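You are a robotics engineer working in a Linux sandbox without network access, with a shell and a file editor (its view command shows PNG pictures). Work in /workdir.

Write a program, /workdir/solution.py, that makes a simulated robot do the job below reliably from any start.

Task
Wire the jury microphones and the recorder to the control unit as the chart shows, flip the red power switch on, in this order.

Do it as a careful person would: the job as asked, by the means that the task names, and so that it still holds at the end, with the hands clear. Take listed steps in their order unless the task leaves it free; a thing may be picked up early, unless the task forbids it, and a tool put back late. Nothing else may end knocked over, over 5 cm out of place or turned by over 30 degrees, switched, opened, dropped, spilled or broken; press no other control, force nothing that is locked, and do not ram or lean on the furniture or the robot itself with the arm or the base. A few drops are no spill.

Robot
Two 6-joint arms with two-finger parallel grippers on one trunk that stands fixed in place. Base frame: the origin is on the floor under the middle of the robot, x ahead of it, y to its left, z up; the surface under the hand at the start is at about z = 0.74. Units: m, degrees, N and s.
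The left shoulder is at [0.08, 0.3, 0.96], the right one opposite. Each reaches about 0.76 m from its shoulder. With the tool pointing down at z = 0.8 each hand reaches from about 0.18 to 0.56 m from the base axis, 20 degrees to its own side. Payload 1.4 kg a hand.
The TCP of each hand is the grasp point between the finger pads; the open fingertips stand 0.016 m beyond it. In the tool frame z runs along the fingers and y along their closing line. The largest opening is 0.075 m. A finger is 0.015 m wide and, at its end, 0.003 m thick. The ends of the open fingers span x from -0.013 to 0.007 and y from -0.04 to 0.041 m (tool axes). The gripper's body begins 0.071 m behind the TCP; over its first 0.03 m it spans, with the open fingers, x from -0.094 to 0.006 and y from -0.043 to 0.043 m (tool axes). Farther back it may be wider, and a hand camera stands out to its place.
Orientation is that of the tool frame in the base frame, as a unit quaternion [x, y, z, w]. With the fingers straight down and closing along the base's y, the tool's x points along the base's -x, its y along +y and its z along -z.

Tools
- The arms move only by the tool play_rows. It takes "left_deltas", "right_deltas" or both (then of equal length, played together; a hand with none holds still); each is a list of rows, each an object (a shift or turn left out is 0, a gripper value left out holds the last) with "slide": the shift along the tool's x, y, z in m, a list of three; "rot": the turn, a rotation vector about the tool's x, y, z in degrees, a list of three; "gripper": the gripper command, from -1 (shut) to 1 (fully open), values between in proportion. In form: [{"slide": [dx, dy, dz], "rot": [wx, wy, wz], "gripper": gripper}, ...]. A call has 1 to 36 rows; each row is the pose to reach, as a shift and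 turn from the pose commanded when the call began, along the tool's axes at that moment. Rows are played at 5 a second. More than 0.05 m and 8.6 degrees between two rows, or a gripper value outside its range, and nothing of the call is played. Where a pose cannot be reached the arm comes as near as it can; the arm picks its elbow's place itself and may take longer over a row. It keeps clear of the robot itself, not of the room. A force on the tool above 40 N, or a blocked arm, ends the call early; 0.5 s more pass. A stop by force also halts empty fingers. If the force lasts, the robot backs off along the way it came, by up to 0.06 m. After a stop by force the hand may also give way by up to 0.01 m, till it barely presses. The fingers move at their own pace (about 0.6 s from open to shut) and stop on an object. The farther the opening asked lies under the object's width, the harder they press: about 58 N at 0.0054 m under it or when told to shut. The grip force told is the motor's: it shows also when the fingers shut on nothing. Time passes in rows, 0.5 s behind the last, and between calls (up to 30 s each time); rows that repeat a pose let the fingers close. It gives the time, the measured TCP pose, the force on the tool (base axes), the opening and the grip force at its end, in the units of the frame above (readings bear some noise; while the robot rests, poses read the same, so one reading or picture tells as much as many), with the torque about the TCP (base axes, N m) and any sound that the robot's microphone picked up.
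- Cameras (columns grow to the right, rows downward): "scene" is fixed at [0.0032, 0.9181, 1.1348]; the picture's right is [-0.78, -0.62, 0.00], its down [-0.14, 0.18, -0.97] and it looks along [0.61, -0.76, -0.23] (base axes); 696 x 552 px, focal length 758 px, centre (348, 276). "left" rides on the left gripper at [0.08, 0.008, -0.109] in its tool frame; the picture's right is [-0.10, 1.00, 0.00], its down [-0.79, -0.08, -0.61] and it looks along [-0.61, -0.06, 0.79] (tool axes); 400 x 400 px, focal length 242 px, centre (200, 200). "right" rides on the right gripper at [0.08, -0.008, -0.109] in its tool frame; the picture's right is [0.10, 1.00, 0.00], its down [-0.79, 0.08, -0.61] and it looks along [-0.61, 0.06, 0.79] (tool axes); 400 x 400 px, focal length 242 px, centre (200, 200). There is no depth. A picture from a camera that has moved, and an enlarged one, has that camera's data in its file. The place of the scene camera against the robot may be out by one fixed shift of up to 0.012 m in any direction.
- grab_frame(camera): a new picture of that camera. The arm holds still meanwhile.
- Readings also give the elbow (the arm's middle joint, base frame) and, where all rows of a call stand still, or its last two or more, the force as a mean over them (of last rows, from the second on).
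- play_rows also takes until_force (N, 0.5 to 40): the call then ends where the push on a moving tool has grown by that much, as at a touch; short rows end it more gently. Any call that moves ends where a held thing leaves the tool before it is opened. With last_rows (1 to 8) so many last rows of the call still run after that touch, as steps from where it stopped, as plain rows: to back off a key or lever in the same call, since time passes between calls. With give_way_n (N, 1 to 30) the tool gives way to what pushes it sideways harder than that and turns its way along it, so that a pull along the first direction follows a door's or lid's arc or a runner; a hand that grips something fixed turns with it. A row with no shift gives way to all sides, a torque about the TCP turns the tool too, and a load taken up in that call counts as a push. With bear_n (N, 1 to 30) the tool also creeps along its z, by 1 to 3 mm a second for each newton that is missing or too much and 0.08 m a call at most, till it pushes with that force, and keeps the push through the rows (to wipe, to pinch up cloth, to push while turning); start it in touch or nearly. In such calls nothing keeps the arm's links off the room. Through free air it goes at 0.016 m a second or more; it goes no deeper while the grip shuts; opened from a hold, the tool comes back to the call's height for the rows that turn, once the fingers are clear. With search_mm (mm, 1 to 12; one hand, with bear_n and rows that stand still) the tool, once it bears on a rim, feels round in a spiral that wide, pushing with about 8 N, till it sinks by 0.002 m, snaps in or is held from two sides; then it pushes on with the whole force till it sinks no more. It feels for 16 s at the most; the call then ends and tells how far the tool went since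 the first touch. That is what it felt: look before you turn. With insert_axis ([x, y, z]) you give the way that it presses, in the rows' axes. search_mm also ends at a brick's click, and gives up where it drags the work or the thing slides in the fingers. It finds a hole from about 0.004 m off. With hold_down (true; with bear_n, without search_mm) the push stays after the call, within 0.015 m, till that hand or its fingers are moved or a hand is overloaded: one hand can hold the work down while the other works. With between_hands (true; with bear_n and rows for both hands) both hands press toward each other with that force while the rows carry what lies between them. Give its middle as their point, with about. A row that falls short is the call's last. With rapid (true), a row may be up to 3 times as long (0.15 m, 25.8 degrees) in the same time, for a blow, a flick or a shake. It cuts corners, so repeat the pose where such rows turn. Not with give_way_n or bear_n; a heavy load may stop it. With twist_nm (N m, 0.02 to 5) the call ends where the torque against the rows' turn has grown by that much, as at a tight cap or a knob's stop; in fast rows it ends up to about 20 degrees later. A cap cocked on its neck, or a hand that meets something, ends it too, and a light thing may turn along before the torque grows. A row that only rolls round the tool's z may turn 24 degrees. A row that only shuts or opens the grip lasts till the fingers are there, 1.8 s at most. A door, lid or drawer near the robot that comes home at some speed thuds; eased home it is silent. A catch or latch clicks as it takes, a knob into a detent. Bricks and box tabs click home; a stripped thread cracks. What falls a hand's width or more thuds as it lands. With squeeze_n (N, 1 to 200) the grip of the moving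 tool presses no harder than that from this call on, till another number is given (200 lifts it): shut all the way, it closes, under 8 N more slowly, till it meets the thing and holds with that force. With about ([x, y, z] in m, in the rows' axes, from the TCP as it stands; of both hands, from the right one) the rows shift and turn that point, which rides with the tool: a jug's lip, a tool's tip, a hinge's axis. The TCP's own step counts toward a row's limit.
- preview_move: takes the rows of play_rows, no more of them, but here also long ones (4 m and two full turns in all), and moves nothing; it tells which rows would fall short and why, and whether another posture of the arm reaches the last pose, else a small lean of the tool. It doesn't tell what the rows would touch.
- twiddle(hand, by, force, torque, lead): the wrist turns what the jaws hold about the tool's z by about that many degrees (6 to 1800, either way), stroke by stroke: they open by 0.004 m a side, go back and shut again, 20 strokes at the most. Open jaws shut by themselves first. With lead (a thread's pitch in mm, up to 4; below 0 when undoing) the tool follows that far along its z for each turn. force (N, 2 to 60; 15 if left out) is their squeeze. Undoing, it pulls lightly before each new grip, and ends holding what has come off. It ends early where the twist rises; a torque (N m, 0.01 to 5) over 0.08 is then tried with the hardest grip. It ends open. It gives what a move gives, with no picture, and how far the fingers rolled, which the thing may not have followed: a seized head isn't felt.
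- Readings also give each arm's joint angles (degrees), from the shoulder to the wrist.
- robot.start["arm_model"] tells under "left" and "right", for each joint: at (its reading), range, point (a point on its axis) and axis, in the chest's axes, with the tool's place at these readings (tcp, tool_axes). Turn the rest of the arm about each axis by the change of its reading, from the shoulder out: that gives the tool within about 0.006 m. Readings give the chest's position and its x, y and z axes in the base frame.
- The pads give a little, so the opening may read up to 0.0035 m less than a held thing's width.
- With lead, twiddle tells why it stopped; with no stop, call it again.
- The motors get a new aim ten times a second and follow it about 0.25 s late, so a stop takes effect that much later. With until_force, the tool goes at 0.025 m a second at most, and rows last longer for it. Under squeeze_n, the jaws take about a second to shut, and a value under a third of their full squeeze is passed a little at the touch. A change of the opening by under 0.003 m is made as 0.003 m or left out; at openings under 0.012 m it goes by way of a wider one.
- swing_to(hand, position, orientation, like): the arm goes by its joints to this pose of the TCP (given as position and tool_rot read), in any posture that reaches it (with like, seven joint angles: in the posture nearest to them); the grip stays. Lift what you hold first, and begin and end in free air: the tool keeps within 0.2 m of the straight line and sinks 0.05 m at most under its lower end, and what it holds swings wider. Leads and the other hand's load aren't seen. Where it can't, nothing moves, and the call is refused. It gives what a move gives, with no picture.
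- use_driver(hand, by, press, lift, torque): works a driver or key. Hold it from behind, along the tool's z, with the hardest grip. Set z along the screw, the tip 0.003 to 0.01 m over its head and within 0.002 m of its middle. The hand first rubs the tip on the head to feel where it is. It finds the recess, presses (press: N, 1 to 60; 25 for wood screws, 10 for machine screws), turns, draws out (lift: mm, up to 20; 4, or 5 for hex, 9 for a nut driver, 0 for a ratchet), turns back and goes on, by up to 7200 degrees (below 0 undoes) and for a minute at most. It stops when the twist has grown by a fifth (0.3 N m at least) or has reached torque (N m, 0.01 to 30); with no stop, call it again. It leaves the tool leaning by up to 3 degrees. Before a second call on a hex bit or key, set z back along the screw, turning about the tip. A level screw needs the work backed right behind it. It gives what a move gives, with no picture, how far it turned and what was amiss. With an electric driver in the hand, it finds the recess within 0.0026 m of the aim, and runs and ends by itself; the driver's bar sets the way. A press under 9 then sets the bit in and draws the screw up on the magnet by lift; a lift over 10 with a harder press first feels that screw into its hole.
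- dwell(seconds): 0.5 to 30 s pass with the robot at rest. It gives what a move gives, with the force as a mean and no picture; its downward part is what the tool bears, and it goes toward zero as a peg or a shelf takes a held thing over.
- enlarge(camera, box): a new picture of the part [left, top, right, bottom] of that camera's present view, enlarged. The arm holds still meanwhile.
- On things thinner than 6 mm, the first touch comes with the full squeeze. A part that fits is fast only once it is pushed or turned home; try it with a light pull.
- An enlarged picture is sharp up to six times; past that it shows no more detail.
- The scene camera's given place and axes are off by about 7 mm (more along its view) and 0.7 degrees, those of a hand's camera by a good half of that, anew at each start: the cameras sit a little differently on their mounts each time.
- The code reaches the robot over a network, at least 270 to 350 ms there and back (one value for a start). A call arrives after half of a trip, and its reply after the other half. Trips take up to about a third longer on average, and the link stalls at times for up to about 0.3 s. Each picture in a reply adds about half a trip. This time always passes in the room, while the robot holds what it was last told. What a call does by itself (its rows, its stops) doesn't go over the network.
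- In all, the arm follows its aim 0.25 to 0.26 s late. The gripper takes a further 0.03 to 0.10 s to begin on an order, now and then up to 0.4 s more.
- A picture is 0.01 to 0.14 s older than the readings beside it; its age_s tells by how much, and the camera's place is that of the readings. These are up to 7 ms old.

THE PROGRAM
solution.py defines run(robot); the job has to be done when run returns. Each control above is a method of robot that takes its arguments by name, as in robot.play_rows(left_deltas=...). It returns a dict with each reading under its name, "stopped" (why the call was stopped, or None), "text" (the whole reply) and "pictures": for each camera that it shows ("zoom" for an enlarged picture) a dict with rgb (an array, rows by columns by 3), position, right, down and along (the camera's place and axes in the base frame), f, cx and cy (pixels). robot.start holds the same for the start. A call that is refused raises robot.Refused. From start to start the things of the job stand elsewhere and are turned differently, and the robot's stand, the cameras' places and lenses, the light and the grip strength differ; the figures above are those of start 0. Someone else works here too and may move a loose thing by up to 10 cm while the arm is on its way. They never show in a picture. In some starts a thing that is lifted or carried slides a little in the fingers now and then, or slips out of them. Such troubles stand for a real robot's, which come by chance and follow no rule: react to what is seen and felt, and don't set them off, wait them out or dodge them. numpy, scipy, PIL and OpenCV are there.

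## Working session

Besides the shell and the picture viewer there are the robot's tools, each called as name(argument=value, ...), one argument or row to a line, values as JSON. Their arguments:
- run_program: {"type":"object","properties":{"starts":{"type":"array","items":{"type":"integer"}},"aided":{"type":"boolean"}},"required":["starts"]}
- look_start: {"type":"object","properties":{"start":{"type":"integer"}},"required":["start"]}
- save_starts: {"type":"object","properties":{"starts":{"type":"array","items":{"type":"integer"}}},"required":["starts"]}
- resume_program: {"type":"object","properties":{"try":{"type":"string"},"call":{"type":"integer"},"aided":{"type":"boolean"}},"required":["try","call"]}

Start 0 reads:
time: 0.0
left_position: [0.3996, 0.2999, 0.8853]
left_tool_rot: [0.003, 1.0, 0.002, 0.002]
left_force: [-1.0, 0.5, 0.9]
left_torque: [0.0, 0.0, 0.0]
left_finger_gap: 0.0751
left_finger_force: 0.1
left_joint angles: [0.1, 26.9, 0.0, 92.8, 59.9, 90.2, -0.2]
left_elbow: [0.2002, 0.3, 1.195]
right_position: [0.3998, -0.2996, 0.8846]
right_tool_rot: [-0.003, 1.0, 0.003, 0.003]
right_force: [-0.8, -0.6, 0.7]
right_torque: [-0.01, 0.03, 0.02]
right_finger_gap: 0.0751
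right_finger_force: 0.0
right_joint angles: [0.0, 27.1, 0.0, 92.8, 59.8, 89.7, -0.3]
right_elbow: [0.2, -0.2999, 1.195]
chest position: [-0.0001, -0.0, 0.96]
chest axes: [[1.0, 0.0, 0.0], [0.0, 1.0, 0.0], [0.0, 0.0, 1.0]]
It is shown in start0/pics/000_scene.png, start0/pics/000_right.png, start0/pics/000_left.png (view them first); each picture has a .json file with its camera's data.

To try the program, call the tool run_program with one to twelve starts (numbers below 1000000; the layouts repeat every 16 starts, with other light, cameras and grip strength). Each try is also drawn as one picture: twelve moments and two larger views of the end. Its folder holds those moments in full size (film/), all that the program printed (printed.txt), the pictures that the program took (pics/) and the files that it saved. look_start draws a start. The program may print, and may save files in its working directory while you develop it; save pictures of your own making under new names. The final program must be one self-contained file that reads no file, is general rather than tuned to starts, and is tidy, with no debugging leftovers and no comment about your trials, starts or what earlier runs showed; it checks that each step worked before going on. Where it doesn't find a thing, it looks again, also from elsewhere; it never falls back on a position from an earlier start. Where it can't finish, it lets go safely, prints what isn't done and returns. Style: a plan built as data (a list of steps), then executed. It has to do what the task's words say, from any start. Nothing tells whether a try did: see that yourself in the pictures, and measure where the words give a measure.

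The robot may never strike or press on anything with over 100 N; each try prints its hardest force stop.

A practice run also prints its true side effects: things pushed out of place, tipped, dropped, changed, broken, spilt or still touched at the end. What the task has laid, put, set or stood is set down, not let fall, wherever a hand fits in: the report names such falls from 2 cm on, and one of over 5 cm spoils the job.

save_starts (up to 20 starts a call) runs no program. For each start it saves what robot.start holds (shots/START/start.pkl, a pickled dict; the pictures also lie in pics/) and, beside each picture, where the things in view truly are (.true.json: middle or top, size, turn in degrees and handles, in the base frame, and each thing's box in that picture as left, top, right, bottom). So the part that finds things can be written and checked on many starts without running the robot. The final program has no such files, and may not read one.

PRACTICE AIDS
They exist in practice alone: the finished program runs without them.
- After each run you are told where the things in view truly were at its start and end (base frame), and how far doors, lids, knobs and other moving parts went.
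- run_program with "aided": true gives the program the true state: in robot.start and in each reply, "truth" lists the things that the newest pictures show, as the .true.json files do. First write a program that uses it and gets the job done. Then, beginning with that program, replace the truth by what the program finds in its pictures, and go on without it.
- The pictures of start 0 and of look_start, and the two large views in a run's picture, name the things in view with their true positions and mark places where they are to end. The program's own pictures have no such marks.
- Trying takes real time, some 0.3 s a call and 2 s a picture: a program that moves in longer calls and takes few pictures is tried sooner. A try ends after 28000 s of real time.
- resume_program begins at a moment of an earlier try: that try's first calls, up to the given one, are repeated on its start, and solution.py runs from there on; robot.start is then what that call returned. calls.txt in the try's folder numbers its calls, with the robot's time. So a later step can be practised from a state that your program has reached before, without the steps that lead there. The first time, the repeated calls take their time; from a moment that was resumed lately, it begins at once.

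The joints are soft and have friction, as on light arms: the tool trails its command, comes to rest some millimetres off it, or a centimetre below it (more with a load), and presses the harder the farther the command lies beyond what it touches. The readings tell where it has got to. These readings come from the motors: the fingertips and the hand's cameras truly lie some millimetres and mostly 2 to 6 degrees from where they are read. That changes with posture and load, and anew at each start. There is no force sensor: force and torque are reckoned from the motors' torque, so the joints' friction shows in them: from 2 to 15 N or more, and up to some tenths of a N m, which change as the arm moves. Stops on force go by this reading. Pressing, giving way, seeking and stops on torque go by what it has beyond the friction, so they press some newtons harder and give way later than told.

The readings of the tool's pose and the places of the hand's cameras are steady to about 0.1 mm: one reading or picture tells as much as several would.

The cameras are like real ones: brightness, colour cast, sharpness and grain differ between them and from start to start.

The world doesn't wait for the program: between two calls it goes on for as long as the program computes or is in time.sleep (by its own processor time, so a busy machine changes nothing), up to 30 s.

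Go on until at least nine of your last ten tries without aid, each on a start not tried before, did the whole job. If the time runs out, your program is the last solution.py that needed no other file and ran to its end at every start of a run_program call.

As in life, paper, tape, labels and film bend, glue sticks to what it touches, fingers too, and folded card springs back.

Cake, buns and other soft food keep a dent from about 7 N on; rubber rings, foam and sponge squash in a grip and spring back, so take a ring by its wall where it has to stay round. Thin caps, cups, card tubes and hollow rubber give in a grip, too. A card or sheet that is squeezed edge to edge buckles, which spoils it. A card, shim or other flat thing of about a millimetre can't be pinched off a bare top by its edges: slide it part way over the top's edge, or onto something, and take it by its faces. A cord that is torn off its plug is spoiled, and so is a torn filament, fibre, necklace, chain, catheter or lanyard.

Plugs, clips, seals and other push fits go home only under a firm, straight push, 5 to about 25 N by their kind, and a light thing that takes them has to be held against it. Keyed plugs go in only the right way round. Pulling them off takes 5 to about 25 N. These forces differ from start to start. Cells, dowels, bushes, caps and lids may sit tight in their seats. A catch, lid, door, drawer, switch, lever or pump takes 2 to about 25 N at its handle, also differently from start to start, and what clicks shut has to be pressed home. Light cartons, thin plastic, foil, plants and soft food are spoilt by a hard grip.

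```bash
cd /workdir; ls -laR . | head -50; cat start0/pics/*.json; nproc; free -g; python3 -c "import cv2, scipy, numpy; print(cv2.__version__, scipy.__version__, numpy.__version__)"; pip list 2>/dev/null
```

```text
.:
total 16
drwxr-xr-x  4 agent agent 4096 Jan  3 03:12 .
drwxr-xr-x 22 root  root  4096 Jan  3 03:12 ..
drwxr-xr-x  2 agent agent 4096 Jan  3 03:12 pics
drwxr-xr-x  3 agent agent 4096 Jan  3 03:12 start0

./pics:
total 8
drwxr-xr-x 2 agent agent 4096 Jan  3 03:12 .
drwxr-xr-x 4 agent agent 4096 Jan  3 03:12 ..

./start0:
total 12
drwxr-xr-x 3 agent agent 4096 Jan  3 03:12 .
drwxr-xr-x 4 agent agent 4096 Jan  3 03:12 ..
drwxr-xr-x 2 agent agent 4096 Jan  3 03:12 pics

./start0/pics:
total 1004
drwxr-xr-x 2 agent agent   4096 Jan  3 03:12 .
drwxr-xr-x 3 agent agent   4096 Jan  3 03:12 ..
-rw-r--r-- 1 agent agent    198 Jan  1  1970 000_left.json
-rw-r--r-- 1 agent agent 231257 Jan  1  1970 000_left.png
-rw-r--r-- 1 agent agent    196 Jan  1  1970 000_right.json
-rw-r--r-- 1 agent agent 212409 Jan  1  1970 000_right.png
-rw-r--r-- 1 agent agent    199 Jan  1  1970 000_scene.json
-rw-r--r-- 1 agent agent 558830 Jan  1  1970 000_scene.png
{"position": [0.3191, 0.3083, 0.9931], "right": [0.1047, 0.9945, 0.0042], "down": [0.7829, -0.085, 0.6163], "along": [0.6133, -0.0612, -0.7875], "f": 241.5, "cx": 200.0, "cy": 200.0, "age_s": 0.036}{"position": [0.3196, -0.3086, 0.9927], "right": [-0.1008, 0.9949, 0.0048], "down": [0.7832, 0.0765, 0.617], "along": [0.6135, 0.066, -0.787], "f": 241.5, "cx": 200.0, "cy": 200.0, "age_s": 0.025}{"position": [0.0032, 0.9181, 1.1348], "right": [-0.7832, -0.6217, 0.0], "down": [-0.1417, 0.1785, -0.9737], "along": [0.6054, -0.7626, -0.2279], "f": 758.3, "cx": 348.0, "cy": 276.0, "age_s": 0.015}2
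               total        used        free      shared  buff/cache   available
Mem:               3           0           3           0           0           3
Swap:              0           0           0
4.12.0 1.16.1 2.3.5
```

View /workdir/start0/pics/000_scene.png

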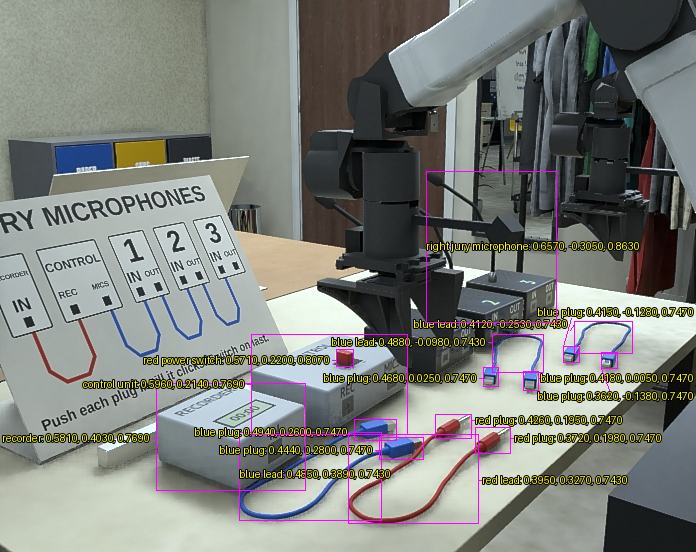

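View /workdir/start0/pics/000_left.png

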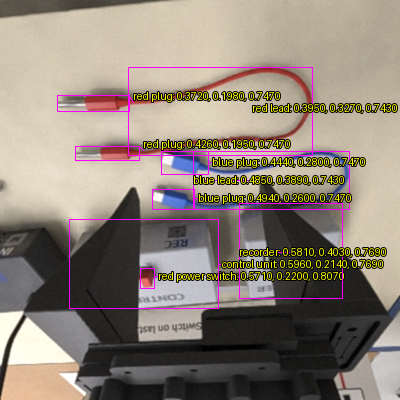

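View /workdir/start0/pics/000_right.png

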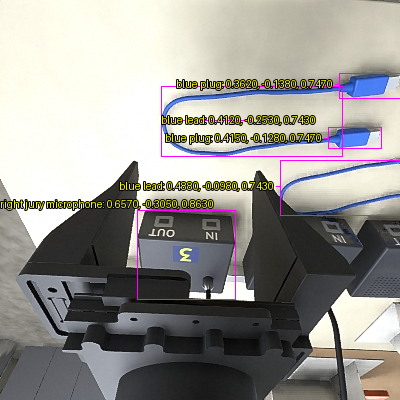

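save_starts(
  starts=[0,1,2,3,4,5,6,7,8,9,10,11,12,13,14,15],
)

```text
shots/0: start.pkl, pics/000_scene.true.json, pics/000_right.true.json, pics/000_left.true.json
shots/1: start.pkl, pics/000_scene.true.json, pics/000_right.true.json, pics/000_left.true.json
shots/2: start.pkl, pics/000_scene.true.json, pics/000_right.true.json, pics/000_left.true.json
shots/3: start.pkl, pics/000_scene.true.json, pics/000_right.true.json, pics/000_left.true.json
shots/4: start.pkl, pics/000_scene.true.json, pics/000_right.true.json, pics/000_left.true.json
shots/5: start.pkl, pics/000_scene.true.json, pics/000_right.true.json, pics/000_left.true.json
shots/6: start.pkl, pics/000_scene.true.json, pics/000_right.true.json, pics/000_left.true.json
shots/7: start.pkl, pics/000_scene.true.json, pics/000_right.true.json, pics/000_left.true.json
shots/8: start.pkl, pics/000_scene.true.json, pics/000_right.true.json, pics/000_left.true.json
shots/9: start.pkl, pics/000_scene.true.json, pics/000_right.true.json, pics/000_left.true.json
shots/10: start.pkl, pics/000_scene.true.json, pics/000_right.true.json, pics/000_left.true.json
shots/11: start.pkl, pics/000_scene.true.json, pics/000_right.true.json, pics/000_left.true.json
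shots/12: start.pkl, pics/000_scene.true.json, pics/000_right.true.json, pics/000_left.true.json
shots/13: start.pkl, pics/000_scene.true.json, pics/000_right.true.json, pics/000_left.true.json
shots/14: start.pkl, pics/000_scene.true.json, pics/000_right.true.json, pics/000_left.true.json
shots/15: start.pkl, pics/000_scene.true.json, pics/000_right.true.json, pics/000_left.true.json
```

look_start(
  start=1,
)

```text
time: 0.0
left_position: [0.3997, 0.2989, 0.8853]
left_tool_rot: [0.003, 1.0, -0.003, 0.003]
left_force: [-1.1, 0.2, -0.1]
left_torque: [0.02, -0.04, -0.01]
left_finger_gap: 0.075
left_finger_force: 0.2
left_joint angles: [0.1, 27.0, 0.0, 92.8, 59.9, 89.7, -0.3]
left_elbow: [0.1999, 0.2999, 1.1951]
right_position: [0.3993, -0.3005, 0.8846]
right_tool_rot: [-0.003, 1.0, -0.003, 0.003]
right_force: [-0.9, 0.2, 1.3]
right_torque: [-0.02, 0.05, 0.0]
right_finger_gap: 0.075
right_finger_force: 0.0
right_joint angles: [0.1, 27.0, 0.0, 92.9, 59.9, 90.3, -0.2]
right_elbow: [0.1999, -0.2999, 1.195]
chest position: [0.0, 0.0001, 0.9599]
chest axes: [[1.0, 0.0, 0.0], [0.0, 1.0, 0.0], [0.0, 0.0, 1.0]]
pictures: runs/002_start1/pics/000_scene.png, runs/002_start1/pics/000_right.png, runs/002_start1/pics/000_left.png
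```

```bash
cd /workdir; ls -R shots/0 runs; for f in shots/0/pics/*.true.json; do echo $f; cat $f; echo; done; python3 -c "
import pickle
d=pickle.load(open('shots/0/start.pkl','rb'))
for k,v in d.items():
    if k=='pictures':
        for c,p in v.items(): print(c,{a:(b if a!='rgb' else b.shape) for a,b in p.items()})
    else: print(k,repr(v))
"
```

```text
runs:
002_start1

runs/002_start1:
pics

runs/002_start1/pics:
000_left.json
000_left.png
000_right.json
000_right.png
000_scene.json
000_scene.png

shots/0:
pics
start.pkl

shots/0/pics:
000_left.json
000_left.png
000_left.true.json
000_right.json
000_right.png
000_right.true.json
000_scene.json
000_scene.png
000_scene.true.json
shots/0/pics/000_left.true.json
{"time_s": 0.0, "things": [{"name": "blue lead", "centre": [0.485, 0.389, 0.743], "corners": [[0.506, 0.463, 0.742], [0.459, 0.462, 0.742], [0.453, 0.303, 0.747], [0.503, 0.283, 0.747]], "top_z": 0.748, "box": [193, 151, 349, 209]}, {"name": "blue plug", "centre": [0.444, 0.28, 0.747], "size": [0.017, 0.014, 0.053], "yaw": 158.0, "tilt": 90, "foot_top_z": [0.74, 0.754], "box": [161, 151, 208, 174]}, {"name": "blue plug", "centre": [0.494, 0.26, 0.747], "size": [0.017, 0.014, 0.053], "yaw": 158.0, "tilt": 90, "foot_top_z": [0.74, 0.754], "box": [152, 189, 194, 209]}, {"name": "blue lead", "centre": [0.488, -0.098, 0.743], "corners": [[0.477, 0.003, 0.747], [0.427, -0.017, 0.747], [0.494, -0.18, 0.742], [0.532, -0.163, 0.742]], "top_z": 0.748}, {"name": "blue plug", "centre": [0.418, 0.005, 0.747], "size": [0.017, 0.014, 0.053], "yaw": 22.0, "tilt": 90, "foot_top_z": [0.74, 0.754]}, {"name": "blue plug", "centre": [0.468, 0.025, 0.747], "size": [0.017, 0.014, 0.053], "yaw": 22.0, "tilt": 90, "foot_top_z": [0.74, 0.754]}, {"name": "blue lead", "centre": [0.412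, -0.253, 0.743], "corners": [[0.42, -0.152, 0.747], [0.367, -0.162, 0.747], [0.403, -0.335, 0.742], [0.444, -0.326, 0.742]], "top_z": 0.748}, {"name": "blue plug", "centre": [0.362, -0.138, 0.747], "size": [0.017, 0.014, 0.053], "yaw": 11.0, "tilt": 90, "foot_top_z": [0.74, 0.754]}, {"name": "blue plug", "centre": [0.415, -0.128, 0.747], "size": [0.017, 0.014, 0.053], "yaw": 11.0, "tilt": 90, "foot_top_z": [0.74, 0.754]}, {"name": "red lead", "centre": [0.395, 0.327, 0.743], "corners": [[0.415, 0.404, 0.742], [0.368, 0.397, 0.742], [0.374, 0.231, 0.747], [0.428, 0.228, 0.747]], "top_z": 0.748, "box": [128, 67, 312, 155]}, {"name": "red plug", "centre": [0.372, 0.198, 0.747], "size": [0.014, 0.014, 0.07], "yaw": 177.0, "tilt": 90, "foot_top_z": [0.739, 0.755], "box": [57, 95, 129, 111]}, {"name": "red plug", "centre": [0.426, 0.195, 0.747], "size": [0.014, 0.014, 0.07], "yaw": 177.0, "tilt": 90, "foot_top_z": [0.74, 0.755], "box": [75, 146, 139, 160]}, {"name": "red power switch", "centre": [0.571, 0.22, 0.807], "handles": [[0.571, 0.22, 0.808]], "moves": "slides", "axis": [0.06, -1.0, 0.0], "now": 0.0, "shut_open": [0.0, 0.014], "box": [140, 268, 154, 288]}, {"name": "right jury microphone", "centre": [0.657, -0.305, 0.863], "size": [0.125, 0.223, 0.247], "yaw": -90.0, "tilt": 0, "foot_top_z": [0.74, 0.987]}, {"name": "recorder", "centre": [0.581, 0.403, 0.769], "size": [0.11, 0.12, 0.058], "yaw": -85.0, "tilt": 0, "foot_top_z": [0.74, 0.798], "box": [239, 203, 342, 298]}, {"name": "control unit", "centre": [0.596, 0.214, 0.769], "size": [0.18, 0.12, 0.058], "yaw": -87.0, "tilt": 0, "foot_top_z": [0.74, 0.798], "box": [69, 219, 218, 308]}]}
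shots/0/pics/000_right.true.json
{"time_s": 0.0, "things": [{"name": "blue lead", "centre": [0.485, 0.389, 0.743], "corners": [[0.506, 0.463, 0.742], [0.459, 0.462, 0.742], [0.453, 0.303, 0.747], [0.503, 0.283, 0.747]], "top_z": 0.748}, {"name": "blue plug", "centre": [0.444, 0.28, 0.747], "size": [0.017, 0.014, 0.053], "yaw": 158.0, "tilt": 90, "foot_top_z": [0.74, 0.754]}, {"name": "blue plug", "centre": [0.494, 0.26, 0.747], "size": [0.017, 0.014, 0.053], "yaw": 158.0, "tilt": 90, "foot_top_z": [0.74, 0.754]}, {"name": "blue lead", "centre": [0.488, -0.098, 0.743], "corners": [[0.477, 0.003, 0.747], [0.427, -0.017, 0.747], [0.494, -0.18, 0.742], [0.532, -0.163, 0.742]], "top_z": 0.748, "box": [280, 160, 400, 215]}, {"name": "blue plug", "centre": [0.418, 0.005, 0.747], "size": [0.017, 0.014, 0.053], "yaw": 22.0, "tilt": 90, "foot_top_z": [0.74, 0.754]}, {"name": "blue plug", "centre": [0.468, 0.025, 0.747], "size": [0.017, 0.014, 0.053], "yaw": 22.0, "tilt": 90, "foot_top_z": [0.74, 0.754]}, {"name": "blue lead", "centre": [0.412, -0.253, 0.743], "corners": [[0.42, -0.152, 0.747], [0.367, -0.162, 0.747], [0.403, -0.335, 0.742], [0.444, -0.326, 0.742]], "top_z": 0.748, "box": [161, 86, 342, 156]}, {"name": "blue plug", "centre": [0.362, -0.138, 0.747], "size": [0.017, 0.014, 0.053], "yaw": 11.0, "tilt": 90, "foot_top_z": [0.74, 0.754], "box": [339, 73, 400, 98]}, {"name": "blue plug", "centre": [0.415, -0.128, 0.747], "size": [0.017, 0.014, 0.053], "yaw": 11.0, "tilt": 90, "foot_top_z": [0.74, 0.754], "box": [328, 127, 381, 148]}, {"name": "red lead", "centre": [0.395, 0.327, 0.743], "corners": [[0.415, 0.404, 0.742], [0.368, 0.397, 0.742], [0.374, 0.231, 0.747], [0.428, 0.228, 0.747]], "top_z": 0.748}, {"name": "red plug", "centre": [0.372, 0.198, 0.747], "size": [0.014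, 0.014, 0.07], "yaw": 177.0, "tilt": 90, "foot_top_z": [0.739, 0.755]}, {"name": "red plug", "centre": [0.426, 0.195, 0.747], "size": [0.014, 0.014, 0.07], "yaw": 177.0, "tilt": 90, "foot_top_z": [0.74, 0.755]}, {"name": "red power switch", "centre": [0.571, 0.22, 0.807], "handles": [[0.571, 0.22, 0.808]], "moves": "slides", "axis": [0.06, -1.0, 0.0], "now": 0.0, "shut_open": [0.0, 0.014]}, {"name": "right jury microphone", "centre": [0.657, -0.305, 0.863], "size": [0.125, 0.223, 0.247], "yaw": -90.0, "tilt": 0, "foot_top_z": [0.74, 0.987], "box": [137, 210, 235, 299]}, {"name": "recorder", "centre": [0.581, 0.403, 0.769], "size": [0.11, 0.12, 0.058], "yaw": -85.0, "tilt": 0, "foot_top_z": [0.74, 0.798]}, {"name": "control unit", "centre": [0.596, 0.214, 0.769], "size": [0.18, 0.12, 0.058], "yaw": -87.0, "tilt": 0, "foot_top_z": [0.74, 0.798]}]}
shots/0/pics/000_scene.true.json
{"time_s": 0.0, "things": [{"name": "blue lead", "centre": [0.485, 0.389, 0.743], "corners": [[0.506, 0.463, 0.742], [0.459, 0.462, 0.742], [0.453, 0.303, 0.747], [0.503, 0.283, 0.747]], "top_z": 0.748, "box": [239, 432, 381, 520]}, {"name": "blue plug", "centre": [0.444, 0.28, 0.747], "size": [0.017, 0.014, 0.053], "yaw": 158.0, "tilt": 90, "foot_top_z": [0.74, 0.754], "box": [379, 437, 423, 459]}, {"name": "blue plug", "centre": [0.494, 0.26, 0.747], "size": [0.017, 0.014, 0.053], "yaw": 158.0, "tilt": 90, "foot_top_z": [0.74, 0.754], "box": [354, 419, 396, 440]}, {"name": "blue lead", "centre": [0.488, -0.098, 0.743], "corners": [[0.477, 0.003, 0.747], [0.427, -0.017, 0.747], [0.494, -0.18, 0.742], [0.532, -0.163, 0.742]], "top_z": 0.748, "box": [492, 334, 543, 372]}, {"name": "blue plug", "centre": [0.418, 0.005, 0.747], "size": [0.017, 0.014, 0.053], "yaw": 22.0, "tilt": 90, "foot_top_z": [0.74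, 0.754], "box": [523, 371, 538, 390]}, {"name": "blue plug", "centre": [0.468, 0.025, 0.747], "size": [0.017, 0.014, 0.053], "yaw": 22.0, "tilt": 90, "foot_top_z": [0.74, 0.754], "box": [483, 367, 498, 386]}, {"name": "blue lead", "centre": [0.412, -0.253, 0.743], "corners": [[0.42, -0.152, 0.747], [0.367, -0.162, 0.747], [0.403, -0.335, 0.742], [0.444, -0.326, 0.742]], "top_z": 0.748, "box": [574, 321, 632, 353]}, {"name": "blue plug", "centre": [0.362, -0.138, 0.747], "size": [0.017, 0.014, 0.053], "yaw": 11.0, "tilt": 90, "foot_top_z": [0.74, 0.754], "box": [601, 352, 617, 368]}, {"name": "blue plug", "centre": [0.415, -0.128, 0.747], "size": [0.017, 0.014, 0.053], "yaw": 11.0, "tilt": 90, "foot_top_z": [0.74, 0.754], "box": [563, 346, 579, 362]}, {"name": "red lead", "centre": [0.395, 0.327, 0.743], "corners": [[0.415, 0.404, 0.742], [0.368, 0.397, 0.742], [0.374, 0.231, 0.747], [0.428, 0.228, 0.747]], "top_z": 0.748, "box": [348, 434, 478, 523]}, {"name": "red plug", "centre": [0.372, 0.198, 0.747], "size": [0.014, 0.014, 0.07], "yaw": 177.0, "tilt": 90, "foot_top_z": [0.739, 0.755], "box": [475, 427, 510, 453]}, {"name": "red plug", "centre": [0.426, 0.195, 0.747], "size": [0.014, 0.014, 0.07], "yaw": 177.0, "tilt": 90, "foot_top_z": [0.74, 0.755], "box": [435, 414, 471, 438]}, {"name": "red power switch", "centre": [0.571, 0.22, 0.807], "handles": [[0.571, 0.22, 0.808]], "moves": "slides", "axis": [0.06, -1.0, 0.0], "now": 0.0, "shut_open": [0.0, 0.014], "box": [336, 349, 353, 366]}, {"name": "right jury microphone", "centre": [0.657, -0.305, 0.863], "size": [0.125, 0.223, 0.247], "yaw": -90.0, "tilt": 0, "foot_top_z": [0.74, 0.987], "box": [426, 171, 556, 322]}, {"name": "recorder", "centre": [0.581, 0.403, 0.769], "size": [0.11, 0.12, 0.058], "yaw": -85.0, "tilt":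 0, "foot_top_z": [0.74, 0.798], "box": [156, 383, 305, 490]}, {"name": "control unit", "centre": [0.596, 0.214, 0.769], "size": [0.18, 0.12, 0.058], "yaw": -87.0, "tilt": 0, "foot_top_z": [0.74, 0.798], "box": [251, 334, 407, 434]}]}
stopped None
text 'time: 0.0\nleft_position: [0.3996, 0.2999, 0.8853]\nleft_tool_rot: [0.003, 1.0, 0.002, 0.002]\nleft_force: [-1.0, 0.5, 0.9]\nleft_torque: [0.0, 0.0, 0.0]\nleft_finger_gap: 0.0751\nleft_finger_force: 0.1\nleft_joint angles: [0.1, 26.9, 0.0, 92.8, 59.9, 90.2, -0.2]\nleft_elbow: [0.2002, 0.3, 1.195]\nright_position: [0.3998, -0.2996, 0.8846]\nright_tool_rot: [-0.003, 1.0, 0.003, 0.003]\nright_force: [-0.8, -0.6, 0.7]\nright_torque: [-0.01, 0.03, 0.02]\nright_finger_gap: 0.0751\nright_finger_force: 0.0\nright_joint angles: [0.0, 27.1, 0.0, 92.8, 59.8, 89.7, -0.3]\nright_elbow: [0.2, -0.2999, 1.195]\nchest position: [-0.0001, -0.0, 0.96]\nchest axes: [[1.0, 0.0, 0.0], [0.0, 1.0, 0.0], [0.0, 0.0, 1.0]]'
time 0.0
left_position [0.3996, 0.2999, 0.8853]
left_tool_rot [0.003, 1.0, 0.002, 0.002]
left_force [-1.0, 0.5, 0.9]
left_torque [0.0, 0.0, 0.0]
left_finger_gap 0.0751
left_finger_force 0.1
left_joint angles [0.1, 26.9, 0.0, 92.8, 59.9, 90.2, -0.2]
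left_elbow [0.2002, 0.3, 1.195]
right_position [0.3998, -0.2996, 0.8846]
right_tool_rot [-0.003, 1.0, 0.003, 0.003]
right_force [-0.8, -0.6, 0.7]
right_torque [-0.01, 0.03, 0.02]
right_finger_gap 0.0751
right_finger_force 0.0
right_joint angles [0.0, 27.1, 0.0, 92.8, 59.8, 89.7, -0.3]
right_elbow [0.2, -0.2999, 1.195]
chest position [-0.0001, -0.0, 0.96]
chest axes [[1.0, 0.0, 0.0], [0.0, 1.0, 0.0], [0.0, 0.0, 1.0]]
scene {'position': array([0.0032, 0.9181, 1.1348]), 'right': array([-0.7832, -0.6217,  0.    ]), 'down': array([-0.1417,  0.1785, -0.9737]), 'along': array([ 0.6054, -0.7626, -0.2279]), 'f': 758.3, 'cx': 348.0, 'cy': 276.0, 'age_s': 0.015, 'rgb': (552, 696, 3)}
right {'position': array([ 0.3196, -0.3086,  0.9927]), 'right': array([-0.1008,  0.9949,  0.0048]), 'down': array([0.7832, 0.0765, 0.617 ]), 'along': array([ 0.6135,  0.066 , -0.787 ]), 'f': 241.5, 'cx': 200.0, 'cy': 200.0, 'age_s': 0.025, 'rgb': (400, 400, 3)}
left {'position': array([0.3191, 0.3083, 0.9931]), 'right': array([0.1047, 0.9945, 0.0042]), 'down': array([ 0.7829, -0.085 ,  0.6163]), 'along': array([ 0.6133, -0.0612, -0.7875]), 'f': 241.5, 'cx': 200.0, 'cy': 200.0, 'age_s': 0.036, 'rgb': (400, 400, 3)}
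arm_model {'left': {'at': [0.11, 26.92, 0.0, 92.81, 59.92, 90.18, -0.24], 'range': [[-148.0, 173.0], [-88.0, 118.0], [0.0, 0.0], [2.0, 175.0], [-88.0, 88.0], [2.0, 178.0], [-118.0, 118.0]], 'point': [[0.06, 0.3, -0.0409], [0.08, 0.2999, 0.0], [0.08, 0.2999, 0.0], [0.1995, 0.2997, 0.2354], [0.442, 0.2992, 0.166], [0.482, 0.2992, 0.0922], [0.4427, 0.2994, 0.0567]], 'axis': [[0.0, 0.0, -1.0], [0.002, 1.0, 0.0], [0.0, 0.0, 0.0], [0.002, 1.0, 0.0], [0.002, 1.0, 0.0], [1.0, -0.002, 0.0061], [-0.0061, -0.0032, 1.0]], 'slides': [False, False, False, False, False, False, False], 'tcp': [0.3995, 0.3, -0.0746], 'tool_axes': [[-1.0, 0.0062, -0.006], [0.0061, 1.0, 0.0032], [0.0061, 0.0032, -1.0]]}, 'right': {'at': [-0.02, 27.07, 0.0, 92.81, 59.81, 89.73, -0.28], 'range': [[-148.0, 173.0], [-88.0, 118.0], [0.0, 0.0], [2.0, 175.0], [-88.0, 88.0], [2.0, 178.0], [-118.0, 118.0]], 'point': [[0.06, -0.3, -0.0409], [0.08, -0.3, 0.0], [0.08, -0.3, 0.0], [0.2001, -0.3, 0.2351], [0.4425, -0.3001, 0.1651], [0.4824, -0.3001, 0.0913], [0.4431, -0.3, 0.0558]], 'axis': [[0.0, 0.0, 1.0], [0.0003, 1.0, 0.0], [0.0, 0.0, 0.0], [0.0003, 1.0, 0.0], [0.0003, 1.0, 0.0], [-1.0, 0.0003, -0.0054], [0.0054, 0.0047, -1.0]], 'slides': [False, False, False, False, False, False, False], 'tcp': [0.3998, -0.2995, -0.0755], 'tool_axes': [[-1.0, -0.0046, -0.0054], [-0.0046, 1.0, 0.0047], [0.0054, 0.0047, -1.0]]}}
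```

```bash
cd /workdir; mkdir -p dev; cat > dev/mont.py <<'E'
import sys, pickle, numpy as np, cv2
from PIL import Image
for grp in range(4):
    ims=[]
    for s in range(grp*4,grp*4+4):
        d=pickle.load(open(f'shots/{s}/start.pkl','rb'))
        ims.append(d['pictures']['scene']['rgb'])
    Image.fromarray(np.vstack([np.hstack(ims[:2]),np.hstack(ims[2:])])).save(f'dev/m{grp}.png')
E
python3 dev/mont.py
```

```text
(no output)
```

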